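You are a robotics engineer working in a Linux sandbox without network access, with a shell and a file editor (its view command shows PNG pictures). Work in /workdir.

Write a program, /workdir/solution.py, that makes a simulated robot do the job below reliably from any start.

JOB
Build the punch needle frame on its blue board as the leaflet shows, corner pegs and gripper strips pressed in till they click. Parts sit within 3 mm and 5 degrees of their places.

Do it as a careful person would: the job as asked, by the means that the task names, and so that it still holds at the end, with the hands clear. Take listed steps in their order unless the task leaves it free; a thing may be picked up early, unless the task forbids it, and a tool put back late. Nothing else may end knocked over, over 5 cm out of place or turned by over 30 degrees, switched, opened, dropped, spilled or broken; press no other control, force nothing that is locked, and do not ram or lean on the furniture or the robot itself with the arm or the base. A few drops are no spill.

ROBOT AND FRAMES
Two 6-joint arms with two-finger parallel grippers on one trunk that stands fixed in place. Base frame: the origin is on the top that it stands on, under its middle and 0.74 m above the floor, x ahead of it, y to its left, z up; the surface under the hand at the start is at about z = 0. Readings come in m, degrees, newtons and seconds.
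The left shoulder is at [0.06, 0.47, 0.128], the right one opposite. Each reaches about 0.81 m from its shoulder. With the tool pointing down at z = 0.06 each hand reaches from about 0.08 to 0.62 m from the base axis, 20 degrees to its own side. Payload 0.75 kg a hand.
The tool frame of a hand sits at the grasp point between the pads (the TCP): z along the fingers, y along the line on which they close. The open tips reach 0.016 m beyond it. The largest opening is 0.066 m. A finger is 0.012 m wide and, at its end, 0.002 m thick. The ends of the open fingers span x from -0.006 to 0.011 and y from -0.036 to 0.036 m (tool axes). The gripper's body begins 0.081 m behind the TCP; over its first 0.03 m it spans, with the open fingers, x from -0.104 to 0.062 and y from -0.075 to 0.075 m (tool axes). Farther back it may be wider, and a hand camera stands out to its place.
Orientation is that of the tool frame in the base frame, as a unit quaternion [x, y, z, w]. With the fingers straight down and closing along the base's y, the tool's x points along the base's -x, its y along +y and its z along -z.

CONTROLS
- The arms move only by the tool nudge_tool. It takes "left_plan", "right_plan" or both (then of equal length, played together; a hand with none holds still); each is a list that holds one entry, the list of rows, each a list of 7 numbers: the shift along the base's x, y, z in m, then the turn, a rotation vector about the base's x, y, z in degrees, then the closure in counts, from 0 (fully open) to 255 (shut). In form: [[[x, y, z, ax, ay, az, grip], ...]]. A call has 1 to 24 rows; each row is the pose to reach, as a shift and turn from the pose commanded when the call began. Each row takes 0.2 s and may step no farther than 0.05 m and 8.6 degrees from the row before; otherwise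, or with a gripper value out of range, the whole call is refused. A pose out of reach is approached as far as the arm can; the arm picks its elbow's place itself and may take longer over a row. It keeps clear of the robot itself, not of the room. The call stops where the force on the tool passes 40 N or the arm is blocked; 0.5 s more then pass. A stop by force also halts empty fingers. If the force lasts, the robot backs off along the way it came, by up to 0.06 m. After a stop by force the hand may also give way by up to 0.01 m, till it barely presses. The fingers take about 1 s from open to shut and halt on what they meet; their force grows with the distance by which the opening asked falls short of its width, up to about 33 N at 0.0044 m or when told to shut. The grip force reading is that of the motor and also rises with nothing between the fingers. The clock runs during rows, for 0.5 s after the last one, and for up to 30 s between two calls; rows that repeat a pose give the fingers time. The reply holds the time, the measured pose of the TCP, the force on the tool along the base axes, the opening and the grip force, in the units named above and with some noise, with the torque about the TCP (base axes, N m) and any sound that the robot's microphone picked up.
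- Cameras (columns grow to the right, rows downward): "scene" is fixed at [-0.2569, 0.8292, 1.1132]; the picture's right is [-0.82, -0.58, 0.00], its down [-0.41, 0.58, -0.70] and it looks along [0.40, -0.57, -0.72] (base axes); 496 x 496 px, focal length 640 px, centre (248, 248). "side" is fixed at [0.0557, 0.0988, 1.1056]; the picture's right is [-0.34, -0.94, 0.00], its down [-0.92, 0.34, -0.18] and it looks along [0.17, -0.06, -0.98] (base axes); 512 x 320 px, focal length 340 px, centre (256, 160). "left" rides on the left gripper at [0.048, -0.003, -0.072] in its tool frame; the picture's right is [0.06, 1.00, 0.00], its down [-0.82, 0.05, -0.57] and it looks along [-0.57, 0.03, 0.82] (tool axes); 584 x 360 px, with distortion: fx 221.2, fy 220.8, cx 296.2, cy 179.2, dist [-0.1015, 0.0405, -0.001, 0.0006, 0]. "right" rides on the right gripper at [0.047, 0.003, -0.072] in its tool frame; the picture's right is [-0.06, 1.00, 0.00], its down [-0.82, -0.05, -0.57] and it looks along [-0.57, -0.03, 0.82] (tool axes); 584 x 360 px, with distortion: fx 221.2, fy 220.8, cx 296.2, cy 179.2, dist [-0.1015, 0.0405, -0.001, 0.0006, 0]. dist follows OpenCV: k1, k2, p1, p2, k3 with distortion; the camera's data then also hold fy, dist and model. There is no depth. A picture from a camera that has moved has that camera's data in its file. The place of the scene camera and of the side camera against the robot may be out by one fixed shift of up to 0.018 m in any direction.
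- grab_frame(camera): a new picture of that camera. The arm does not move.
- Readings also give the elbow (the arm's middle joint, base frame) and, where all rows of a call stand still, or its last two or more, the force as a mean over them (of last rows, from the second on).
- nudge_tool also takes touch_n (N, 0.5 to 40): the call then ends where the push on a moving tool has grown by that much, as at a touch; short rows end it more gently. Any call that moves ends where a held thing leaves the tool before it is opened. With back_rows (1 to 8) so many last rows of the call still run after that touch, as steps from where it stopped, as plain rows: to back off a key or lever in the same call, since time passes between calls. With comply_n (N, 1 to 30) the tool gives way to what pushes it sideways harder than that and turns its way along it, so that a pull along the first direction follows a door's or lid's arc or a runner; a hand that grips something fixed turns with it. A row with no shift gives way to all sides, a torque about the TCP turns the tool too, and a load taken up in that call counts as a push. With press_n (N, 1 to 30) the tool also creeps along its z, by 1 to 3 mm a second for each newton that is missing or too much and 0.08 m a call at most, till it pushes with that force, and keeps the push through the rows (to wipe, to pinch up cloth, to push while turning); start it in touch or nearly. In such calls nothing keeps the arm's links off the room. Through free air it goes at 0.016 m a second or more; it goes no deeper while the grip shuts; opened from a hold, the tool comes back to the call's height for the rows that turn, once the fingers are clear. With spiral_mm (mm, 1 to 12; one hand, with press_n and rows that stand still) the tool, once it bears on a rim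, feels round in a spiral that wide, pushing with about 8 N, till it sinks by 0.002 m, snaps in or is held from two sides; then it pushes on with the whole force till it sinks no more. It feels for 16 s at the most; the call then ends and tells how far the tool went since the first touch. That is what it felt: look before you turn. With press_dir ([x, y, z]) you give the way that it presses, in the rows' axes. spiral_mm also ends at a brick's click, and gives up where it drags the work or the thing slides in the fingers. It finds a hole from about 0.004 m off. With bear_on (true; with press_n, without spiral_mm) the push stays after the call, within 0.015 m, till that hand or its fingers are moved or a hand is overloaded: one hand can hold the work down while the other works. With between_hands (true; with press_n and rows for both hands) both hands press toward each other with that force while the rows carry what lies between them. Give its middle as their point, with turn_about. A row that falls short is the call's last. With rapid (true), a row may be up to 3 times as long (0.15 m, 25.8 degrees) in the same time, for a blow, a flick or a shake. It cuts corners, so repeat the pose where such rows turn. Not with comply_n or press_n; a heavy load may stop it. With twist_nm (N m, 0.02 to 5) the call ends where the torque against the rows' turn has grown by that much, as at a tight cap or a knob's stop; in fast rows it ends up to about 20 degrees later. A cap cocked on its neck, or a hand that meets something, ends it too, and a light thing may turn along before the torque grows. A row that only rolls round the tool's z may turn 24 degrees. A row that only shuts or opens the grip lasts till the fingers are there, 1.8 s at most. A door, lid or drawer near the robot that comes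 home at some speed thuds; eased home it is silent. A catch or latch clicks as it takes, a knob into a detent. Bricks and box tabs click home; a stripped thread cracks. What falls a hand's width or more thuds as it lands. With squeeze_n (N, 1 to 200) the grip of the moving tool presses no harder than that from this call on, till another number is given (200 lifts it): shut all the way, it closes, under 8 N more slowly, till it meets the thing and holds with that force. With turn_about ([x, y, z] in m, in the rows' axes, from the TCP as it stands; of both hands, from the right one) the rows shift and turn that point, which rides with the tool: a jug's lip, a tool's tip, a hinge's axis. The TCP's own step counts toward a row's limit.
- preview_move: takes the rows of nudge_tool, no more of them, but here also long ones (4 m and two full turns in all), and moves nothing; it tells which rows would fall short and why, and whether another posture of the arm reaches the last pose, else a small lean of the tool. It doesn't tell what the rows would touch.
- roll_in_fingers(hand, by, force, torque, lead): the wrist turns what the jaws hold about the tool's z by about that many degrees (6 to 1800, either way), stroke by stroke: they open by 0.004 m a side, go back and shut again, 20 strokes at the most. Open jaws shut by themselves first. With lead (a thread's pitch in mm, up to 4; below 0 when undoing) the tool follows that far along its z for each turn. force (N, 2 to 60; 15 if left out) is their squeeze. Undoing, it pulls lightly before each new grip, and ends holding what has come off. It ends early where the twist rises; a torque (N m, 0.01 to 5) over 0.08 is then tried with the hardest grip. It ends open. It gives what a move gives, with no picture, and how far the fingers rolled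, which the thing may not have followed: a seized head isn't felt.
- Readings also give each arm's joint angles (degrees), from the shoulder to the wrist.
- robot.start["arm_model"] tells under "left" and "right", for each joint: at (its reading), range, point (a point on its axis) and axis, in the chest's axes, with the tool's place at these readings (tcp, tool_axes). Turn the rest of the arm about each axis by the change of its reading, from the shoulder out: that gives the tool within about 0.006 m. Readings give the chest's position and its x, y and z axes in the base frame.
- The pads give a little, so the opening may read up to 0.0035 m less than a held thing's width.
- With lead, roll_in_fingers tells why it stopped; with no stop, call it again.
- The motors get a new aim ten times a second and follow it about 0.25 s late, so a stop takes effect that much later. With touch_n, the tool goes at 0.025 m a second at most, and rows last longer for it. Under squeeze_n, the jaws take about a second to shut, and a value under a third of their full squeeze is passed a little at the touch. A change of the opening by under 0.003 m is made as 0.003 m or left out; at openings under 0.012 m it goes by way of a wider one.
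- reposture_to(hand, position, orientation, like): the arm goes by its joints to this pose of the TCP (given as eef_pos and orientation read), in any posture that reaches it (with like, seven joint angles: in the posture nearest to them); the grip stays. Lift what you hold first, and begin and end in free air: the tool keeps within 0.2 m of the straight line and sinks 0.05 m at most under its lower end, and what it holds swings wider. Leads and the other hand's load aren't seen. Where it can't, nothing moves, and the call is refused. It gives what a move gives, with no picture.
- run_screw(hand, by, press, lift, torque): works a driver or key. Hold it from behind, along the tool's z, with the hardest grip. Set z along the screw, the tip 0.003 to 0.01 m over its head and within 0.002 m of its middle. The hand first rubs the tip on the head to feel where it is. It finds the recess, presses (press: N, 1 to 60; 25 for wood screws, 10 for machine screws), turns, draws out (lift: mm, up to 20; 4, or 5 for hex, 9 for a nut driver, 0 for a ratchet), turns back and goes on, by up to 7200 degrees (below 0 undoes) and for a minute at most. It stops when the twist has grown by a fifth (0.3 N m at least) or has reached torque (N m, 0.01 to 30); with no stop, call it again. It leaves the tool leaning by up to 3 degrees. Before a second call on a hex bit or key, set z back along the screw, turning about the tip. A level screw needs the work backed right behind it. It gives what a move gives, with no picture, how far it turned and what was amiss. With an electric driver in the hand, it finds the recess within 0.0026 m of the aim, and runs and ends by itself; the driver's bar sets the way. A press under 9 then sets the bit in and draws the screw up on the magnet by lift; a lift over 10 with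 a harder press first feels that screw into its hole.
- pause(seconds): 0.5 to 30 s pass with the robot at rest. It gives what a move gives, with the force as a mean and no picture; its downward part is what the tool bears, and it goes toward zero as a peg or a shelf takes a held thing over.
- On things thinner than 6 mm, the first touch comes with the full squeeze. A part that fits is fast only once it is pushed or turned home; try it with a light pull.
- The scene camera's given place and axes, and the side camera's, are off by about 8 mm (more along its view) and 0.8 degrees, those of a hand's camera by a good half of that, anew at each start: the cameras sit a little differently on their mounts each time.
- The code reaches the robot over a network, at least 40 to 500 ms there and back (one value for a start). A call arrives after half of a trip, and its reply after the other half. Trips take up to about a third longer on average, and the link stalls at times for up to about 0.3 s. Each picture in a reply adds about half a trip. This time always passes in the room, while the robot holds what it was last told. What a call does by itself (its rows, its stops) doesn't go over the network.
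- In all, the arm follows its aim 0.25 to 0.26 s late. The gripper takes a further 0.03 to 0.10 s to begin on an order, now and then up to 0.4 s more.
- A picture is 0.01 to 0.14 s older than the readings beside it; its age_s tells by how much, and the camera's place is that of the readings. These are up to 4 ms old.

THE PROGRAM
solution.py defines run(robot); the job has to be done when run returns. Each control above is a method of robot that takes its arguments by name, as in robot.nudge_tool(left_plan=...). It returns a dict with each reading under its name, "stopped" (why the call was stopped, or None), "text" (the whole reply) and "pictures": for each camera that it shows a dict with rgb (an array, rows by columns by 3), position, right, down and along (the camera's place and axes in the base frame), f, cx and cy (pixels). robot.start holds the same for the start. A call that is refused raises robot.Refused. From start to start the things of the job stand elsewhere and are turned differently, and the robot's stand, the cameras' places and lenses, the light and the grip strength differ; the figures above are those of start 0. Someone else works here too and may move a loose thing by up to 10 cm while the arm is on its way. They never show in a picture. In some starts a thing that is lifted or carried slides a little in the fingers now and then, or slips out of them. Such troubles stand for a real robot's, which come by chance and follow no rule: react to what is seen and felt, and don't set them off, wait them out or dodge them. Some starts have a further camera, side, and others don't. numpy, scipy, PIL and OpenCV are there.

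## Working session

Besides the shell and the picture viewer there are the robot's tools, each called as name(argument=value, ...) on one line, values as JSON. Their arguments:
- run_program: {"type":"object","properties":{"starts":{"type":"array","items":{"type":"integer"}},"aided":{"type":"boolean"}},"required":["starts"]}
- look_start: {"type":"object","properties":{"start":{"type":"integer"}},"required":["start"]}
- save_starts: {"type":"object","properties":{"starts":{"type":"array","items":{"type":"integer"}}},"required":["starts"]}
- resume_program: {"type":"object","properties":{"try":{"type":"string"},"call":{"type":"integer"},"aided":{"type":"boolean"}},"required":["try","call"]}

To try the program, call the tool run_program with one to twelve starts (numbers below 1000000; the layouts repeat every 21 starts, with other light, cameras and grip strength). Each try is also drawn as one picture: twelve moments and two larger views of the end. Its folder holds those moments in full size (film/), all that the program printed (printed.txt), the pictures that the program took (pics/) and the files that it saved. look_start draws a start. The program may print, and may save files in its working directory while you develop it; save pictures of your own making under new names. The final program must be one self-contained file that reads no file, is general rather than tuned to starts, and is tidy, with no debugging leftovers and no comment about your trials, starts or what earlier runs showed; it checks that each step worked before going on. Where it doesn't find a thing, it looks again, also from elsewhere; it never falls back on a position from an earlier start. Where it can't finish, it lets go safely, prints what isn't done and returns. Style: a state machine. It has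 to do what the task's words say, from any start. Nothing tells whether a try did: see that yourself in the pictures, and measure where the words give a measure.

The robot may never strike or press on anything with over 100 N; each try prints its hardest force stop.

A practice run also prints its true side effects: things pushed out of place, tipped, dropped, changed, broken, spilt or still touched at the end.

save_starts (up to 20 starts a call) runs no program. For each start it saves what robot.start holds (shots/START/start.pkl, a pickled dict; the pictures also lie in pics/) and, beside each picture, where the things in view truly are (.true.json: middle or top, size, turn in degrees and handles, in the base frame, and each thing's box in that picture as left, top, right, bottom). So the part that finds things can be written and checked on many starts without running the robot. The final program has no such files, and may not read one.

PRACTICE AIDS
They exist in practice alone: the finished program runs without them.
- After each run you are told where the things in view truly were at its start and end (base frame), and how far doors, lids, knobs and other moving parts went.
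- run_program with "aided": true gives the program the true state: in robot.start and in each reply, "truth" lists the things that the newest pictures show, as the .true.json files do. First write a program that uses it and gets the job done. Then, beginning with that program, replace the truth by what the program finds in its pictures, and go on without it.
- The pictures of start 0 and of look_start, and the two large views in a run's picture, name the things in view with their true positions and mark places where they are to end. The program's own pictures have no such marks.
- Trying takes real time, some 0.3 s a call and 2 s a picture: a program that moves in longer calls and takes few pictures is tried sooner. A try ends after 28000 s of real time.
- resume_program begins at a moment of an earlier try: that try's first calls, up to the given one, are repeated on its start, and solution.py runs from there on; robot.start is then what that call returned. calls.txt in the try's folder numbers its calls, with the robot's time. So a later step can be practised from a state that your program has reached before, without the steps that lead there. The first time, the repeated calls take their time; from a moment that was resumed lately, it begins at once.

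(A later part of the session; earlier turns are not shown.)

```bash
cd /workdir; cat src/c_arm.py src/d_vision.py
```

```text
# ------------------------------------------------------------------ arms

FULL_OPENING = 0.066
JOINT_LOW = np.array([-170, -85, 18, -110, 14, -168]) * DEG
JOINT_HIGH = np.array([170, 78, 155, 110, 122, 168]) * DEG
PLAY = np.array([0.2, 0.85, 0.35, 0.15, 0.25, 0.22]) * DEG
LINK_WEIGHTS = (7.8, 4.9, 3.9, 5.9)


def joint_margin(q):
    """How far a posture is from the nearest joint limit."""
    return np.minimum(q - JOINT_LOW, JOINT_HIGH - q).min()


class Chain:
    """Waist, shoulder, elbow and a ball wrist; all angles are zero with the arm straight up."""

    def __init__(self, model, chest):
        point = np.array(model["point"]) + chest
        self.shoulder = point[1]
        self.upper = norm(point[3] - point[1])
        self.fore = norm(point[5] - point[3])
        self.hand = norm(model["tcp"] + chest - point[5])

    def forward(self, q):
        """The tool's pose, and a point on and the direction of each joint's axis."""
        R, p = np.eye(3), self.shoulder
        points, axes = [], []
        for angle, axis, length in zip(q, (Z, Y, Y, Z, Y, Z), (0, self.upper, self.fore, 0, 0, self.hand)):
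            points.append(p)
            axes.append(R @ axis)
            R = R @ turn(axis * angle)
            p = p + R[:, 2] * length
        return pose(p, R), np.array(points), np.array(axes)

    def inverse(self, T):
        w = T[:3, 3] - self.hand * T[:3, 2] - self.shoulder
        a, b = self.upper, self.fore
        elbow = np.arccos(np.clip((w @ w - a * a - b * b) / (2 * a * b), -1, 1))
        waist = np.arctan2(w[1], w[0])
        lift = np.arctan2(norm(w[:2]), w[2]) - np.arctan2(b * np.sin(elbow), a + b * np.cos(elbow))
        R = (turn(Z * waist) @ turn(Y * (lift + elbow))).T @ T[:3, :3]
        return np.array([waist, lift, elbow, np.arctan2(R[1, 2], R[0, 2]),
                         np.arccos(np.clip(R[2, 2], -1, 1)), np.arctan2(R[2, 1], -R[2, 0])])

    def gravity(self, q):
        T, p, axes = self.forward(q)
        centres = np.array([(p[1] + p[2]) / 2, (p[2] + p[3]) / 2, p[4], (p[4] + T[:3, 3]) / 2])
        torque = np.zeros(6)
        for joint, first in ((1, 0), (2, 1), (3, 3), (4, 3)):
            lever = np.dot(LINK_WEIGHTS[first:], centres[first:] - p[joint])
            torque[joint] = lever[0] * axes[joint, 1] - lever[1] * axes[joint, 0]
        return torque


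class Arm:
    """Moves one arm in the terms of its own readings, making up for the friction in its joints."""

    def __init__(self, robot, name):
        self.robot, self.name = robot, name
        start = robot.start
        self.chain = Chain(start["arm_model"][name], np.array(start["chest position"]))
        self.grip = 0
        self.read(start)
        self.command, self.way, self.play = self.q, np.zeros(6), PLAY

    def read(self, reply):
        self.reply = reply
        R = Rotation.from_quat(reply[self.name + "_orientation"]).as_matrix()
        self.T = pose(reply[self.name + "_eef_pos"], R)
        self.q = self.chain.inverse(self.T)
        self.width = reply[self.name + "_grip_width"]
        self.force = np.array(reply.get(self.name + "_mean force", reply[self.name + "_ft_force"]))

    def send(self, steps, **options):
        """Plays shifts and turns from the present command; false if the arm was stopped or fell short."""
        rows = [[*map(float, s[:3]), *map(float, s[3:] / DEG), int(self.grip)] for s in steps]
        self.read(self.robot.nudge_tool(**{self.name + "_plan": [rows]}, **options))
        return not self.reply["stopped"] and "out of reach" not in self.reply["text"]

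    def rest(self, seconds=0.5):
        self.read(self.robot.pause(seconds=seconds))

    def follow(self, postures, hold=1, **options):
        """Runs through the postures. Each joint's command leads by its play, which is learnt where it turns back."""
        before, origin = self.q, self.chain.forward(self.command)[0]
        steps, last, way, command = [], before, self.way, self.command
        for q in postures:
            moving = abs(q - last) > 0.03 * DEG
            way = np.where(moving, np.sign(q - last), way)
            command = np.where(moving, q + way * self.play, command)
            last = np.where(moving, q, last)
            steps.append(step_between(origin, self.chain.forward(command)[0]))
        free = self.send(steps + steps[-1:] * hold, **options)
        went = np.clip(way * (self.q - before) / DEG, 0, 1) if free else np.ones(6)
        short = way * (last - self.q)
        if free:
            turned_back = (way * self.way < 0) & (abs(last - before) > 0.8 * DEG) & (abs(last - before).max() < 20 * DEG)
            self.play = np.clip(self.play + 0.15 * turned_back * np.clip(short, -PLAY, PLAY), PLAY / 2, 2 * PLAY)
        lead = (1 - went) * np.clip(command - self.q, -2 * self.play, 2 * self.play) + went * way * self.play
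        self.command, self.way = self.q + lead, way
        return free

    def between(self, a, b, stride=0.03):
        """Postures from a to b with all joints turning evenly, a row's step apart at most."""
        poses = [self.chain.forward(q)[0] for q in np.linspace(a, b, 7)]
        steps = np.array([step_between(A, B) for A, B in zip(poses, poses[1:])])
        count = int(6 * max(norm(steps[:, :3], axis=1).max() / stride, norm(steps[:, 3:], axis=1).max() / (5.5 * DEG))) + 1
        return list(np.linspace(a, b, count + 1)[1:])

    def line(self, start, goal, stride):
        """Postures along a short straight way between two poses."""
        step = step_between(start, goal)
        count = int(max(norm(step[:3]) / stride, norm(step[3:]) / (4 * DEG))) + 1
        return [self.chain.inverse(nudged(start, step * (i + 1) / count)) for i in range(count)]

    def run(self, postures, **options):
        """Runs through any number of postures; false if the arm was stopped or fell short."""
        for part in np.array_split(postures, len(postures) // 22 + 1):
            if not self.follow(part, **options) or abs(self.q - part[-1]).max() > 4 * DEG:
                return False
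        return True

    def set_opening(self, width, **options):
        self.grip = round(255 * (1 - np.clip(width / FULL_OPENING, 0, 1)))
        self.send([np.zeros(6)] * 2, **options)

# ------------------------------------------------------------------ pictures


def lookup(image, pixels):
    pixels = pixels.astype(np.float32)
    return cv2.remap(image, pixels[..., 0], pixels[..., 1], cv2.INTER_LINEAR, borderMode=cv2.BORDER_REPLICATE)


class Picture:
    """One frame of a hand camera, with the joint angles and the opening that it was taken at."""

    def __init__(self, frame, hand, q, width):
        self.hand, self.q, self.width = hand, q, width
        self.focal = np.array([frame["f"], frame.get("fy", frame["f"])])
        self.centre = np.array([frame["cx"], frame["cy"]])
        self.dist = np.array(frame.get("dist", np.zeros(5)))
        self.rgb = frame["rgb"]
        self.size = np.array(self.rgb.shape[1::-1])
        self.tone = cv2.GaussianBlur(np.sqrt(self.rgb.astype(np.float32) + 4), (0, 0), 0.6)
        self.chances = self.room = self.camera = None
        self.matches = {}

    def project(self, points):
        """Pixels of points in the camera's frame."""
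        xy = points[..., :2] / np.maximum(points[..., 2:], 1e-4)
        k1, k2, p1, p2, k3 = self.dist
        x, y = xy[..., 0], xy[..., 1]
        r2 = np.minimum(x * x + y * y, 5)
        skewed = np.stack([2 * p1 * x * y + p2 * (r2 + 2 * x * x), p1 * (r2 + 2 * y * y) + 2 * p2 * x * y], -1)
        return (xy * (1 + r2 * (k1 + r2 * (k2 + r2 * k3)))[..., None] + skewed) * self.focal + self.centre

    def mask_fingers(self, mount):
        """Notes for each pixel how far it is from the fingers and from the picture's border."""
        free = np.ones(self.rgb.shape[:2], np.uint8)
        for side in (1, -1):
            corners = finger_lines(self.width, side)
            corners = np.vstack([corners, corners[-1] + side * 0.12 * Y])
            pixels = self.project(carry(inverse(mount), np.linspace(corners[:-1], corners[1:], 8, axis=1).reshape(-1, 3)))
            pixels = np.vstack([pixels, (pixels[-1, 0], 900), (pixels[0, 0], 900)])
            cv2.fillPoly(free, [pixels.round().astype(np.int32)], 0)
        free[[0, -1]] = free[:, [0, -1]] = 0
        self.room = cv2.distanceTransform(free, cv2.DIST_L2, 3)

    def room_at(self, points):
        """The room round the pixels of points in the camera's frame; zero where they don't show."""
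        pixels = np.clip(self.project(points), 0, self.size - 1).round().astype(int)
        ahead = (points[..., 2] > 0.02) & (norm(points[..., :2], axis=-1) < 2.1 * points[..., 2])
        return self.room[pixels[..., 1], pixels[..., 0]] * ahead


class Palette:
    """Tells the materials by their colours, taken against the felt's so that a camera's tint drops out.

    A colour is its log brightness, log red over green and log blue over green. Each row gives a material,
    a weight, a mean colour and the lower triangle of the root of its covariance."""

    SHADES = (
        (FELT, 0.25, (-0.31, 0.04, -0.03), (0.174, 0.001, 0.040, 0.003, -0.018, 0.028)),
        (FELT, 1.75, (0.01, 0.01, 0.00), (0.124, 0.003, 0.032, 0.001, -0.014, 0.017)),
        (WOOD, 0.15, (0.15, 0.58, -0.75), (0.239, -0.019, 0.037, 0.042, -0.044, 0.047)),
        (WOOD, 1.64, (0.64, 0.50, -0.65), (0.133, -0.018, 0.030, 0.029, -0.033, 0.035)),
        (WOOD, 0.21, (0.24, 0.49, -0.62), (0.186, -0.008, 0.038, 0.001, -0.054, 0.032)),
        (ORANGE, 0.32, (-0.05, 0.80, -0.89), (0.314, -0.025, 0.037, 0.013, -0.056, 0.097)),
        (ORANGE, 0.68, (0.30, 0.72, -0.67), (0.200, -0.064, 0.048, 0.083, -0.094, 0.059)),
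        (RED, 0.10, (-0.40, 1.36, -0.32), (0.207, -0.041, 0.083, 0.035, -0.052, 0.068)),
        (RED, 0.90, (0.05, 1.23, -0.32), (0.122, -0.051, 0.067, 0.009, -0.011, 0.022)),
        (GREEN, 0.12, (-0.24, 0.04, -0.96), (0.176, -0.006, 0.034, 0.018, -0.024, 0.068)),
        (GREEN, 0.88, (0.10, 0.09, -0.85), (0.126, 0.002, 0.021, 0.014, 0.035, 0.064)),
        (BROWN, 0.22, (-0.19, 0.53, -0.46), (0.371, -0.047, 0.095, 0.040, -0.153, 0.061)),
        (BROWN, 0.78, (-0.02, 0.56, -0.45), (0.233, -0.012, 0.055, 0.011, -0.072, 0.035)),
        (ROBOT, 0.60, (-0.82, 0.36, -0.32), (0.208, -0.032, 0.036, 0.040, -0.024, 0.043)),
        (ROBOT, 0.40, (-0.38, 0.28, -0.23), (0.219, -0.009, 0.028, 0.002, -0.027, 0.036)),
        (OTHER, 1.26, (0.00, 0.59, -0.68), (0.150, -0.018, 0.029, 0.056, -0.083, 0.052)),
        (OTHER, 0.24, (0.25, 0.47, -0.41), (0.199, -0.034, 0.041, 0.061, -0.058, 0.048)),
        (OTHER, 1.00, (0.77, 0.32, -0.33), (0.270, -0.024, 0.029, 0.035, -0.027, 0.025)),
        (OTHER, 0.30, (0.27, 0.53, -1.11), (0.217, -0.022, 0.023, 0.024, -0.043, 0.097)),
    )
    AXES = np.array([[1 / 3, 1 / 3, 1 / 3], [1, -1, 0], [0, -1, 1]], np.float32)
    LOW, STEP, CELLS = np.array([-1.6, -0.3, -1.5]), np.array([0.1, 0.02, 0.02]), (30, 100, 90)

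    def __init__(self):
        colours = self.LOW + self.STEP * np.indices(self.CELLS).reshape(3, -1).T
        density = np.zeros((OTHER + 1, len(colours)))
        density[OTHER] = 1.0
        for stuff, weight, mean, triangle in self.SHADES:
            root = np.zeros((3, 3))
            root[np.tril_indices(3)] = triangle
            squares = (((colours - mean) @ np.linalg.inv(root).T) ** 2).sum(1)
            density[stuff] += weight / np.linalg.det(root) * (1 + squares / 9) ** -6
        self.table = (255 * density / density.sum(0)).astype(np.uint8)
        self.felts = {}

    def classify(self, picture):
        colour = np.log(cv2.GaussianBlur(picture.rgb.astype(np.float32), (0, 0), 0.7) + 6) @ self.AXES.T
        sample = colour[::3, ::3].reshape(-1, 3)
        blue = sample[(sample[:, 2] - sample[:, 1] > 0.18) & (sample[:, 0] > 3.4)]
        felts = self.felts.setdefault(picture.hand, [])
        if len(blue) > 1000 and len(felts) < 15:
            felts.append(np.median(blue, axis=0))
        felt = np.median(felts, axis=0) if felts else np.array([4.3, -0.22, 0.19])
        cell = np.clip((colour - (felt + self.LOW - self.STEP / 2)) / self.STEP, 0, np.array(self.CELLS) - 1).astype(np.int32)
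        picture.chances = self.table[:OTHER, np.ravel_multi_index(np.moveaxis(cell, 2, 0), self.CELLS)]


@dataclass
class Match:
    """How a shape fits a picture: the step to its best pose, what the edges tell about it, and how well they agree."""
    step: np.ndarray
    information: np.ndarray
    count: int
    edges: float
    fill: float
    pixels: np.ndarray
    agrees: np.ndarray

    @property
    def quality(self):
        return self.edges * min(1.0, self.fill / 0.6)


class Outline:
    """The edge points of one shape that a camera can see."""

    def __init__(self, picture, camera, shape, T, screens, own=False):
        self.picture, self.to_camera, self.T = picture, inverse(camera), T
        eye = carry(inverse(T), camera[:3, 3])
        point, tangent, outward, shown, outline = shape.seen_from(eye)
        local = carry(self.to_camera @ T, point)
        skip = np.ceil(3.5 * norm(local, axis=1) / picture.focal[0] / shape.spacing).astype(int)
        keep = shown & (shape.rank % skip == 0) & (local[:, 2] < 0.5)
        if own:
            pixels = picture.project(local)
            keep, outline = (pixels > 6).all(1) & (pixels < picture.size - 6).all(1), np.ones(len(point), bool)
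        else:
            keep &= picture.room_at(local) > 3
            keep[keep] = ~shape.hides(point[keep], eye, -2e-4)
        for other, pose_of_other, margin in screens:
            into = inverse(pose_of_other)
            keep[keep] = ~other.hides(carry(into @ T, point[keep]), carry(into, camera[:3, 3]), margin)
        self.point, self.tangent, self.outward = point[keep], tangent[keep], outward[keep]
        self.outline, self.stuff = outline[keep], shape.stuffs[keep]
        self.count = int(keep.sum())
        crosswise = abs(self.tangent[:, np.argmax(shape.high - shape.low)]) < 0.7
        self.weight = np.where(crosswise, np.clip(0.5 * (~crosswise).sum() / max(crosswise.sum(), 1), 1, 4), 1.0)

    def place(self, step):
        """Pixels, outward normals, and how far each pixel moves along its normal with the shape's step."""
        T = nudged(self.T, step)
        M = self.to_camera @ T
        local = carry(M, self.point)
        moved = self.picture.project(local + 1e-5 * np.r_[np.zeros((1, 3)), self.to_camera[:3, :3].T][:, None])
        pixels, slope = moved[0], np.moveaxis(moved[1:] - moved[0], 0, 2) / 1e-5
        along = unit(np.einsum("nij,nj->ni", slope, self.tangent @ T[:3, :3].T))
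        normal = np.c_[-along[:, 1], along[:, 0]]
        pull = np.einsum("ni,nij->nj", normal, slope)
        sign = np.where((pull * (self.outward @ T[:3, :3].T)).sum(1) < 0, -1.0, 1.0)[:, None]
        pull *= sign
        return pixels, normal * sign, np.c_[pull, np.cross(self.point @ T[:3, :3].T, pull)]

    def scan(self, pixels, normal, reach):
        """The strength of edges along each normal, in steps of half a pixel."""
        offsets = np.arange(-reach - 0.5, reach + 0.6, 0.5)
        tone = lookup(self.picture.tone, pixels[:, None] + normal[:, None] * offsets[:, None])
        return norm(tone[:, 2:] - tone[:, :-2], axis=2)

    def likeness(self, pixels, normal, offsets, stuffs):
        """How much the pixels along each normal look like that point's stuff."""
        out = np.zeros((self.count, len(offsets)), np.float32)
        for stuff in np.unique(stuffs):
            mine = stuffs == stuff
            out[mine] = lookup(self.picture.chances[stuff], pixels[mine, None] + normal[mine, None] * offsets[:, None])
        return out / 255

    def search(self, step, cover, rng):
        """The likeliest step, found by drawing from the covariance and scoring edges and colours."""
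        pixels, normal, slope = self.place(step)
        sway = np.sqrt(np.einsum("ni,ij,nj->n", slope, cover, slope))
        reach = int(np.clip(3 * np.percentile(sway, 90), 2, 45))
        side = int(np.clip(reach / 2, 2, 8))
        inside = np.cumsum(self.likeness(pixels, normal, np.arange(-reach - side, reach + side + 0.1, 0.5), self.stuff), axis=1)
        contrast = (2 * inside[:, 2 * side:-2 * side] - inside[:, :-4 * side] - inside[:, 4 * side:]) / (2 * side)
        strength = self.scan(pixels, normal, reach)
        peaks = strength >= cv2.dilate(strength, np.ones((1, 3)))
        peaks = (peaks * strength / (strength + 0.5)).astype(np.float32)
        root = np.linalg.cholesky(cover + 1e-14 * np.eye(6))
        start = np.linalg.solve(root, step)
        mean, scale, rows = start, np.eye(6), np.arange(self.count)
        for blur in (max(reach / 6, 1), max(reach / 14, 0.8), 0.7, 0.5):
            ridge = cv2.GaussianBlur(peaks, (8 * int(blur + 1) + 1, 1), 2 * blur) * np.sqrt(2 * np.pi) * 2 * min(blur, 1.5)
            score = (np.minimum(ridge, 1) * 0.6 + contrast * self.outline[:, None]) * self.weight[:, None] / self.weight.sum()
            tries = mean + np.r_[np.zeros((1, 6)), rng.standard_normal((199, 6))] @ scale.T
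            column = np.rint(2 * ((tries - start) @ (slope @ root).T + reach)).astype(int)
            gain = (score[rows, np.clip(column, 0, 4 * reach)] * (abs(column - 2 * reach) <= 2 * reach)).sum(1)
            best = tries[np.argsort(0.006 * (tries ** 2).sum(1) - gain)[:14]]
            mean, scale = best[0], np.linalg.cholesky(np.cov(best.T) + 0.08 * scale @ scale.T)
        return root @ mean, reach

    def fit(self, cover, rng):
        """The best of as many searches as the doubt about the pose calls for."""
        matches = []
        while True:
            step, reach = self.search(np.zeros(6), cover, rng)
            if reach > 10:
                step = self.search(step, cover / 4, rng)[0]
            matches.append(self.refine(step, cover))
            best = max(matches, key=lambda m: m.quality - 0.002 * m.step @ np.linalg.solve(cover, m.step))
            if len(matches) >= (reach // 12 + 1 if best.quality > 0.9 else reach // 3):
                return best

    def refine(self, step, cover):
        """Draws the shape onto the nearest edges. Blur may make the whole outline a little wider or narrower."""
        rows, swell = np.arange(self.count), 0.0
        depths = np.array([-1.5, -2.5, -3.5])
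        pixels, normal, _ = self.place(step)
        veiled = self.likeness(pixels, normal, depths, np.full(self.count, ROBOT)).min(1) > 0.6
        trust = self.weight * ((self.stuff == ROBOT) | ~veiled)
        for reach, tolerance in ((3, 1.2), (2.5, 0.7), (2, 0.5), (2, 0.4)):
            pixels, normal, slope = self.place(step)
            strength = self.scan(pixels, normal, reach)
            offsets = np.arange(-reach, reach + 0.1, 0.5)[1:-1]
            left, middle, right = strength[:, :-2], strength[:, 1:-1], strength[:, 2:]
            merit = (middle >= left) * (middle > right) * middle * np.exp(-(offsets / reach) ** 2)
            k = merit.argmax(1)
            left, middle, right = left[rows, k], middle[rows, k], right[rows, k]
            found = merit[rows, k] > 0.2
            gap = np.where(found, offsets[k] + 0.25 * (left - right) / np.minimum(left - 2 * middle + right, -1e-6), 0)
            miss = gap - swell * self.outline
            weight = found * trust * middle / (middle + 0.5) / (1 + (miss / tolerance) ** 2)
            weight *= min(1, 30 / max(weight.sum(), 1)) / 0.4 ** 2
            target, rim = gap + slope @ step, weight * self.outline
            coupling, firmness = slope.T @ rim, rim.sum() + 1 / 0.25 ** 2
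            information = slope.T @ (slope * weight[:, None]) - np.outer(coupling, coupling) / firmness
            pull = slope.T @ (weight * target) - coupling * (rim @ target) / firmness
            step = cover @ np.linalg.solve(np.eye(6) + information @ cover, pull)
            swell = rim @ (target - slope @ step) / firmness
        agrees = found & (abs(miss) < 0.9)
        share, rim = trust * np.where(self.outline, 1, 0.4) + 1e-9, trust * self.outline + 1e-9
        inner = self.likeness(pixels, normal, depths, self.stuff).max(1)
        return Match(step, information, int((trust > 0).sum()), share @ agrees / share.sum(), rim @ inner / rim.sum(), pixels, agrees)
```

```bash
cd /workdir; cat src/e_world.py src/f_find.py
```

```text
# ------------------------------------------------------------------ what is known

HANDS = ("left", "right")
OFFSET, SAG, BASE, TOOL, DRIFT, MOUNT = (slice(a, b) for a, b in ((0, 6), (6, 10), (10, 16), (16, 22), (22, 28), (28, 34)))
ARM_TERMS = 34


def six(shift, angle):
    return np.r_[np.broadcast_to(shift, 3), np.broadcast_to(angle, 3)].astype(float)


DRIFT_SPREAD = six(0.0003, 0.0012)
ARM_SPREAD = np.r_[0.012, 0.008, 0.012, 0.035, 0.035, 0.04, 0.001, 0.002, 0.005, 0.005,
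                   six((0.006, 0.003, 0.002), (0.004, 0.008, 0.003)), six(0.0006, 0.003), DRIFT_SPREAD, six(0.005, 0.005)]
MODEL_ERROR = np.diag(six(0.00015, 0.0015) ** 2)
GOOD, SURE = 0.65, 0.88
MOVED = {kind: six((0.004, 0.004, 0.002), (0.03, 0.03, 0.05)) for kind in KIT}
MOVED.update(board=six((0.003, 0.003, 0), (0, 0, 0.008)), peg=six((0.003, 0.003, 0.002), (0.1, 0.1, 0.2)))


def camera_pose(frame):
    u, _, v = np.linalg.svd(np.array([frame["right"], frame["down"], frame["along"]]).T)
    return pose(frame["position"], u @ v)


def unspun(T, way):
    """A round part's pose, turned about its own z till its x points most nearly that way."""
    y = unit(np.cross(T[:3, 2], way))
    return pose(T[:3, 3], np.c_[np.cross(y, T[:3, 2]), y, T[:3, 2]])


@dataclass(eq=False)
class Body:
    """The board or a part. T is its pose in the room, or in the tool frame of the hand that holds it."""
    kind: str
    slot: slice
    T: np.ndarray = None
    holder: str = None
    seen: int = -1
    missed: int = 0
    placed: bool = False
    pins_known: bool = False
    tries: int = 0

    @property
    def shape(self):
        return SHAPES[self.kind]


class World:
    """A Kalman filter over the errors of both arms and their cameras and the poses of the board and the parts."""

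    def __init__(self, arms, start):
        self.chains = {h: arms[h].chain for h in HANDS}
        self.stated_mount = {h: inverse(arms[h].T) @ camera_pose(start["pictures"][h]) for h in HANDS}
        self.first = {h: i * ARM_TERMS for i, h in enumerate(HANDS)}
        self.errors = {h: np.zeros(ARM_TERMS) for h in HANDS}
        self.last_q = {h: arms[h].q for h in HANDS}
        kinds = ["board"] + [kind for kind, count in KIT.items() for _ in range(count)]
        self.bodies = [Body(kind, slice(2 * ARM_TERMS + 6 * i, 2 * ARM_TERMS + 6 * i + 6)) for i, kind in enumerate(kinds)]
        self.board, self.parts = self.bodies[0], self.bodies[1:]
        self.P = np.diag(np.r_[ARM_SPREAD, ARM_SPREAD, np.zeros(6 * len(kinds))] ** 2)
        self.rng = np.random.default_rng(0)
        self.clock = 0

    def columns(self, hand, terms):
        return slice(self.first[hand] + terms.start, self.first[hand] + terms.stop)

    def tool(self, hand, q):
        """The tool's true pose at these readings, and its twist for each term of the state."""
        e, chain = self.errors[hand], self.chains[hand]
        load = chain.gravity(q)[1:5]
        T, points, axes = chain.forward(q + e[OFFSET] + np.r_[0, e[SAG] * load, 0])
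        base = pose(chain.shoulder + e[BASE][:3], turn(e[BASE][3:])) @ pose(-chain.shoulder)
        T = nudged(base @ T @ nudged(np.eye(4), e[TOOL]), e[DRIFT])
        H = np.zeros((6, len(self.P)))
        H[:, self.columns(hand, OFFSET)] = joints = np.r_[np.cross(points, axes).T, axes.T]
        H[:, self.columns(hand, SAG)] = joints[:, 1:5] * load
        H[:, self.columns(hand, BASE)] = twists(chain.shoulder)
        H[:, self.columns(hand, TOOL)] = twists(T[:3, 3], T[:3, :3])
        H[:, self.columns(hand, DRIFT)] = twists(T[:3, 3])
        return T, H

    def reading_for(self, hand, goal):
        """What the arm must read for the tool to be truly at the goal."""
        aim = goal
        for _ in range(4):
            aim = nudged(aim, step_between(self.tool(hand, self.chains[hand].inverse(aim))[0], goal))
        return aim

    def mount(self, hand):
        return nudged(self.stated_mount[hand], self.errors[hand][MOUNT])

    def camera(self, picture):
        T, H = self.tool(picture.hand, picture.q)
        C = T @ self.mount(picture.hand)
        H[:, self.columns(picture.hand, MOUNT)] = twists(C[:3, 3], T[:3, :3])
        return C, H

    def locate(self, body):
        """A body's pose in the room, and its twist for each term of the state."""
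        parent, H = self.tool(body.holder, self.last_q[body.holder]) if body.holder else (np.eye(4), np.zeros((6, len(self.P))))
        T = parent @ body.T
        H[:, body.slot] = twists(T[:3, 3], parent[:3, :3])
        return T, H

    def put(self, body, T, spread, holder=None):
        """Starts a body's estimate anew."""
        body.T, body.holder, body.missed = T, holder, 0
        self.P[body.slot, :] = self.P[:, body.slot] = 0
        self.loosen(body, spread)

    def rehome(self, body, holder):
        """From now on the body moves with that hand, or stays in the room."""
        T, H = self.locate(body)
        parent, parent_terms = self.tool(holder, self.last_q[holder]) if holder else (np.eye(4), 0)
        J = np.eye(len(self.P))
        J[body.slot] = np.linalg.solve(twists(T[:3, 3], parent[:3, :3]), H - parent_terms)
        self.P = J @ self.P @ J.T
        body.T, body.holder = inverse(parent) @ T, holder

    def grip(self, body, hand, planned):
        """The closing pads centre the body and square it; along them it stays where it was."""
        self.rehome(body, hand)
        tip = pose(FINGER_TIP)
        slip = step_between(tip, body.T @ inverse(planned) @ tip)
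        free = np.array([1, 0, 1, 0, 1, 0])
        body.T = nudged(tip, slip * free) @ inverse(tip) @ planned
        self.P[body.slot, :] *= free[:, None]
        self.P[:, body.slot] *= free
        self.loosen(body, six(0.0004, 0.05 if body.kind == "peg" else (0.012, 0.012, 0.005)))

    def save(self):
        return self.P.copy(), {h: e.copy() for h, e in self.errors.items()}, [body.T for body in self.bodies]

    def restore(self, saved):
        self.P, self.errors = saved[0].copy(), {h: e.copy() for h, e in saved[1].items()}
        for body, T in zip(self.bodies, saved[2]):
            body.T, body.missed = T, 0

    def loosen(self, body, spread):
        self.P[body.slot, body.slot] += np.diag(spread ** 2)

    def follow_arm(self, hand, q):
        """The part of the arm's error that no term explains is forgotten as the arm moves on."""
        keep = np.exp(-norm(q - self.last_q[hand]) / 0.4 - 0.01)
        drift = self.columns(hand, DRIFT)
        self.errors[hand][DRIFT] *= keep
        self.P[drift, :] *= keep
        self.P[:, drift] *= keep
        self.P[drift, drift] += np.diag(DRIFT_SPREAD ** 2) * (1 - keep ** 2)
        self.last_q[hand] = q

    def shift_state(self, change):
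        for hand in HANDS:
            self.errors[hand] = self.errors[hand] + change[self.columns(hand, slice(0, ARM_TERMS))]
        for body in self.bodies:
            if body.T is not None:
                body.T = nudged(body.T, change[body.slot])

    def relation(self, picture, body):
        """The camera's and the body's pose, and the body's step against the camera for each term of the state."""
        C, camera_terms = self.camera(picture)
        T, body_terms = self.locate(body) if body else self.tool(picture.hand, picture.q)
        return C, T, twists(-T[:3, 3]) @ (body_terms - camera_terms)

    def absorb(self, picture, body, match):
        """Corrects the state by a match that was made with the present covariance."""
        C, T, H = self.relation(picture, body)
        cross = self.P @ H.T
        cover = H @ cross + MODEL_ERROR
        wanted = inverse(C) @ nudged(T, (H @ cross) @ np.linalg.solve(cover, match.step))
        gain = np.linalg.solve(cover, cross.T).T
        self.shift_state(gain @ match.step)
        C, T, _ = self.relation(picture, body)
        self.shift_state(gain @ step_between(T, C @ wanted))
        self.P -= cross @ np.linalg.solve(np.eye(6) + match.information @ cover, match.information) @ cross.T
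        self.P = (self.P + self.P.T) / 2

    def constrain(self, H, gap, spread, gate=np.inf):
        """Takes in that H times the state's error is `gap`, unless that is too unlikely."""
        cross = self.P @ H.T
        weigh = np.linalg.inv(H @ cross + np.diag(spread ** 2))
        if gap @ weigh @ gap > gate ** 2:
            return False
        self.shift_state(cross @ weigh @ gap)
        self.P -= cross @ weigh @ cross.T
        return True

    def screens(self, body):
        """What may stand between a camera and the body."""
        return [(other.shape, self.locate(other)[0], -2e-4 if other.placed else 5e-4)
                for other in self.bodies if other is not body and other.T is not None]

    def match(self, picture, body, extra=None):
        """Fits a body (None for the camera's own fingers) to the picture; None where too little of it shows."""
        C, T, H = self.relation(picture, body)
        cover = H @ self.P @ H.T + MODEL_ERROR + (0 if extra is None else np.diag(extra ** 2))
        if body is None:
            outline = Outline(picture, C, finger_shape(picture.width), T, [], own=True)
        else:
            outline = Outline(picture, C, body.shape, T, self.screens(body))
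        if outline.count < 12:
            return None
        match = outline.fit(cover, self.rng)
        return match if match.count >= max(12, outline.count / 3) else None

    def learn_mount(self, pictures):
        """Finds how one camera truly sits on its gripper from the outline of the fingers."""
        for picture in sorted(pictures, key=lambda p: -getattr(self.match(p, None), "quality", 0)):
            match = self.match(picture, None)
            if match and match.quality > 0.85:
                self.absorb(picture, None, match)

    def observe(self, picture):
        """Fits all that the picture should show, the surest first, and notes what has moved or is gone."""
        self.clock += 1
        self.follow_arm(picture.hand, picture.q)
        picture.mask_fingers(self.mount(picture.hand))
        picture.matches = {}
        for body in sorted((b for b in self.bodies if b.T is not None), key=self.doubt):
            match = self.match(picture, body)
            if match is None:
                continue
            if match.quality < SURE:
                extra = MOVED[body.kind]
                wide = self.match(picture, body, extra)
                if wide and wide.count >= 20 and wide.quality > max(GOOD + 0.1, match.quality + 0.1):
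                    self.loosen(body, extra)
                    match = wide
            picture.matches[body] = match
            if match.quality > GOOD:
                self.absorb(picture, body, match)
                self.lay_flat(body)
                body.seen, body.missed = self.clock, 0
            elif match.quality < 0.45 and match.edges < 0.7 and match.count >= 20:
                body.missed += 1
        picture.camera = self.camera(picture)[0]

    def doubt(self, body):
        """How far the body's middle may be off."""
        return np.sqrt(np.trace(self.P[body.slot, body.slot][:3, :3]))

    def on_felt(self, points, margin=0.0):
        return (abs(carry(inverse(self.board.T), points)[..., :2]) < FELT_HALF - margin).all(-1)

    def lay_flat(self, body):
        """A part that is seen lying about level on the felt or the table lies exactly so."""
        if body.holder or body is self.board:
            return
        peg, centre = body.kind == "peg", body.T[:3, 3]
        if peg:
            body.T = unspun(body.T, -Z if abs(body.T[2, 2]) < 0.8 else X)
        axis = np.argmax(abs(body.T[2, :3]))
        tilt = swing(body.T[:3, axis] * np.sign(body.T[2, axis]), Z)
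        gap = np.r_[BOARD_TOP * self.on_felt(centre) + body.shape.high[axis] - centre[2], tilt[:2]]
        near = abs(gap[0]) < 0.002 and norm(tilt) < (0.12 if peg else 0.03)
        even = self.on_felt(centre, 0.015) or not self.on_felt(carry(body.T, body.shape.corners), -0.006).any()
        if near and even and self.P[body.slot, body.slot][2, 2] > 0.0002 ** 2:
            spread = np.array([0.0003, 0.03, 0.03] if peg else [0.00015, 0.002, 0.002])
            self.constrain(np.eye(len(self.P))[body.slot][2:5], gap, spread, gate=4)

# ------------------------------------------------------------------ finding things


class TopView:
    """Pictures laid onto a map of the bench, the steepest and nearest view counting most."""

    LOW, CELL, CELLS = np.array([-0.1, -0.76]), 0.002, (350, 740)

    def __init__(self, pictures):
        self.pictures = pictures
        self.points = np.zeros((*self.CELLS, 3), np.float32)
        self.points[..., :2] = self.LOW + self.CELL * np.moveaxis(np.indices(self.CELLS), 0, 2)

    def layers(self, heights, sources):
        """The maps of some images of each picture, taken at these heights, and where anything was seen."""
        self.points[..., 2] = heights
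        sums, total = 0, np.zeros(self.CELLS, np.float32)
        for picture in self.pictures:
            local = carry(inverse(picture.camera).astype(np.float32), self.points)
            squared = (local ** 2).sum(2)
            pixels = picture.project(local)
            shown = (lookup(picture.room, pixels) > 2) & (local[..., 2] ** 2 > 0.2 * squared) & (local[..., 2] > 0)
            weight = (shown * (squared < 0.33) * (picture.camera[2, 3] / squared / 3) ** 6).astype(np.float32)
            sums = sums + weight * np.array([lookup(image, pixels) for image in sources(picture)])
            total += weight
        return sums / np.maximum(total, 1e-9) / 255, total > 1e-4

    def kernel(self, boxes, yaw, rim):
        """Weights that sum to one inside the boxes (x0, x1, half width) and to minus one in a rim round them."""
        reach = int((max(np.hypot(max(-a, b), w) for a, b, w in boxes) + 1.5 * rim) / self.CELL) + 1
        u, v = np.tensordot(turn(-Z * yaw)[:2, :2], (np.indices((2 * reach + 1,) * 2) - reach) * self.CELL, 1)
        gap = np.min([np.maximum(np.maximum(a - u, u - b), abs(v) - w) for a, b, w in boxes], axis=0)
        inside, round_it = gap < 0, (gap > rim / 3) & (gap < rim)
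        return (inside / inside.sum() - round_it / round_it.sum()).astype(np.float32)

    def peaks(self, scores, yaws, count, apart):
        """The best places as (score, x, y, yaw), given a map of scores for each yaw."""
        best, best_yaw = np.full(self.CELLS, -1, np.float32), np.zeros(self.CELLS)
        for yaw in yaws:
            score = scores(yaw)
            best_yaw[score > best] = yaw
            best = np.maximum(best, score)
        i, j = np.nonzero(best >= cv2.dilate(best, np.ones((2 * int(apart / self.CELL) + 1,) * 2)))
        order = np.argsort(-best[i, j])[:count]
        return [(best[a, b], *self.points[a, b, :2].astype(float), best_yaw[a, b]) for a, b in zip(i[order], j[order])]

    def slide(self, layer, boxes, yaw, rim):
        return cv2.filter2D(layer.astype(np.float32), -1, self.kernel(boxes, yaw, rim), borderType=cv2.BORDER_REPLICATE)

    def shift(self, layer, by):
        move = np.float32([[1, 0, -by[1] / self.CELL], [0, 1, -by[0] / self.CELL]])
        return cv2.warpAffine(layer, move, layer.shape[::-1])


def ground(world, points, solids=()):
    """The height of the table, the board or the given flat-lying bodies under each point."""
    heights = BOARD_TOP * (abs(carry(inverse(world.board.T), points)[..., :2]) < BOARD_HALF).all(-1)
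    for body in solids:
        local = carry(inverse(body.T), points)[..., :2]
        for box in body.shape.boxes:
            top = carry(body.T, (box[:3] + box[3:]) / 2)[2] + (box[5] - box[2]) / 2
            heights = np.maximum(heights, top * ((local > box[:2]) & (local < box[3:5])).all(-1))
    return heights


def resting(world, kind, x, y, yaw, solids=()):
    """The pose in which a part comes to rest there: a peg on its side, the others right way up."""
    shape, way = SHAPES[kind], turn(Z * yaw) @ X
    if kind == "peg":
        floor = ground(world, np.array([x, y, 0]) + way * HEAD_LENGTH / 2, solids)
        return flat(x, y, floor + HEAD_RADIUS, yaw) @ pose(R=turn(Y * np.pi / 2))
    along = np.linspace(-1, 1, 40) * shape.high[0]
    floor = ground(world, np.array([x, y, 0]) + np.outer(along, way), solids)
    slopes = (floor[None, 20:] - floor[:20, None]) / (along[None, 20:] - along[:20, None])
    middles = floor[:20, None] - slopes * along[:20, None]
    best = np.unravel_index(middles.argmax(), middles.shape)
    return flat(x, y, middles[best] + shape.high[2], yaw) @ pose(R=turn(-Y * np.arctan(slopes[best])))


def find_board(world, pictures):
    top = TopView(pictures)
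    (felt, wood), seen = top.layers(BOARD_TOP, lambda p: p.chances[[FELT, WOOD]])
    outline = [(-FELT_HALF[0], FELT_HALF[0], FELT_HALF[1])]
    score, x, y, yaw = top.peaks(lambda a: top.slide(np.where(seen, felt, 0.4), outline, a, 0.05), np.arange(-24, 25, 3) * DEG, 1, 0.01)[0]
    if score < 0.3:
        return False

    def rack_likeness(T):
        near = (abs(carry(inverse(T), top.points) - RACK_CENTRE)[..., :2] < RACK_HALF[:2] + (-0.02, 0.015)).all(-1)
        return wood[near].mean()

    T = max((flat(x, y, 0, yaw), flat(x, y, 0, yaw + np.pi)), key=lambda T: rack_likeness(T) + 0.15 * T[0, 0])
    world.put(world.board, T, six((0.015, 0.02, 0), (0, 0, 0.03)))
    return True


def lock_on_board(world, pictures):
    """Starts from each of the clearest pictures of one camera in turn, and keeps the fit that most edges agree with."""

    def support(picture):
        match = world.match(picture, world.board)
        return match.count * match.quality ** 3 if match else 0

    ranked = sorted(pictures, key=support, reverse=True)
    before, outcomes = world.save(), []
    for first in range(3):
        world.restore(before)
        for picture in ranked[first:] + ranked[:first]:
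            world.observe(picture)
        outcomes.append((sum(map(support, pictures)), world.save()))
    world.restore(max(outcomes, key=lambda outcome: outcome[0])[1])


def hole_likeness(picture):
    """Dark spots in light wood."""
    bright = picture.tone.sum(2)
    around = cv2.morphologyEx(bright, cv2.MORPH_CLOSE, cv2.getStructuringElement(cv2.MORPH_ELLIPSE, (15, 15)))
    wooden = cv2.morphologyEx(picture.chances[WOOD], cv2.MORPH_CLOSE, np.ones((13, 13)))
    return np.clip((1 - bright / around - 0.15) * 3, 0, 1) * wooden


def guesses(world, pictures, kind):
    """Likely places of parts of one kind, each as a list of poses to choose from."""
    top, shape = TopView(pictures), SHAPES[kind]
    solids = [] if "bar" in kind else [b for b in world.bodies if b.T is not None and not b.holder and b.kind in ("board", "long bar", "short bar")]
    heights = ground(world, top.points, solids) + (0.013 if "bar" in kind else 0.008)
    if kind == "peg":
        (brown,), _ = top.layers(heights, lambda p: [p.chances[BROWN]])
        outline = [(0, HEAD_LENGTH, HEAD_RADIUS), (-SHANK_LENGTH, 0, SHANK_RADIUS)]
        places = []
        for score, x, y, yaw in top.peaks(lambda a: top.slide(brown, outline, a, 0.007), np.arange(0, 360, 15) * DEG, 10, 0.008):
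            if score > 0.2:
                lying = resting(world, kind, x, y, yaw, solids)
                head = carry(lying, Z * HEAD_LENGTH / 2)
                places.append([pose(head, turn(Z * a * DEG)) @ pose(-head) @ lying for a in (0, 45, -45, 90, -90, 135, -135, 180)]
                              + [pose(head + Z * (HEAD_LENGTH - HEAD_RADIUS), DOWN)])
        return places + [[world.board.T @ pose(RACK_CENTRE + ((i - 1.5) * RACK_PITCH, 0, RACK_HALF[2]))] for i in range(4)]
    outline = [(shape.low[0], shape.high[0], shape.high[1])]
    (colour, holes), seen = top.layers(heights, lambda p: [p.chances[shape.stuff], hole_likeness(p) if kind == "long bar" else p.room * 0])
    if kind == "long bar":
        rack = (abs(carry(inverse(world.board.T), top.points) - RACK_CENTRE)[..., :2] < RACK_HALF[:2] + 0.008).all(-1)
        colour = np.where(seen & ~rack & world.on_felt(top.points, 0.004), colour, 0.1)
        holes = cv2.dilate(np.where(rack, 0, holes).astype(np.float32), np.ones((5, 5)))

    def scores(yaw):
        score = top.slide(colour, outline, yaw, 0.012)
        if kind == "long bar":
            half = turn(Z * yaw)[:2, 0] * LONG_NOTCH
            score += 0.6 * np.minimum(top.shift(holes, half), top.shift(holes, -half))
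        return score

    return [[resting(world, kind, x, y, yaw, solids) @ pose(R=turn(X * a * DEG)) for a in ((0, 90, -90, 180) if "bar" in kind else (0,))]
            for score, x, y, yaw in top.peaks(scores, np.arange(0, 180, 3) * DEG, 6, 0.012) if score > 0.2]


def put_to_test(world, pictures, part, T):
    """Fits a guess to the pictures that show it best; gives how well it fits, and the better pose."""
    screens = world.screens(part)

    def worth(picture):
        local = carry(inverse(picture.camera) @ T, part.shape.corners * 0.8)
        return (picture.room_at(local) > 3).mean() ** 2 / norm(local.mean(0)) ** 2

    cover = np.diag((six(0.002, (0.08, 0.08, 0.25)) if part.kind == "peg" else six((0.004, 0.004, 0.002), (0.04, 0.04, 0.04))) ** 2)
    qualities = []
    for picture in sorted(pictures, key=worth, reverse=True)[:4]:
        outline = Outline(picture, picture.camera, part.shape, T, screens)
        if outline.count >= 10 and len(qualities) < 3:
            match = outline.fit(cover, world.rng)
            qualities.append(match.quality)
            if match.quality > 0.5:
                T, cover = nudged(T, match.step), np.linalg.inv(np.linalg.inv(cover) + match.information) + np.diag(six(0.0007, 0.005) ** 2)
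            elif len(qualities) == 2 and max(qualities) < 0.5:
                break
    return (np.mean(sorted(qualities)[-2:]) if qualities else 0), T


def find_parts(world, pictures):
    """Looks in the pictures for the parts whose places aren't known."""
    for kind in KIT:
        lost = [part for part in world.parts if part.kind == kind and part.T is None]
        found = []
        for poses in guesses(world, pictures, kind) if lost else []:
            tests = []
            for T in poses:
                quality, T = put_to_test(world, pictures, lost[0], T)
                tests.append((quality - 0.04 * bool(tests), T))
                if quality > SURE:
                    break
            found.append(max(tests, key=lambda test: test[0]))
        for quality, T in sorted(found, key=lambda test: -test[0]):
            core = carry(T, np.linspace(0.6 * SHAPES[kind].low, 0.6 * SHAPES[kind].high, 5) * (Z if kind == "peg" else X))
            taken = any(other.shape.distance(carry(inverse(world.locate(other)[0]), core)).mean() < 0.002
                        for other in world.parts if other.kind == kind and other.T is not None)
            if lost and quality > GOOD and not taken:
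                part = lost.pop()
                world.put(part, T, six(0.0015, 0.12 if kind == "peg" else 0.025))
                part.pins_known = part.placed = False
```

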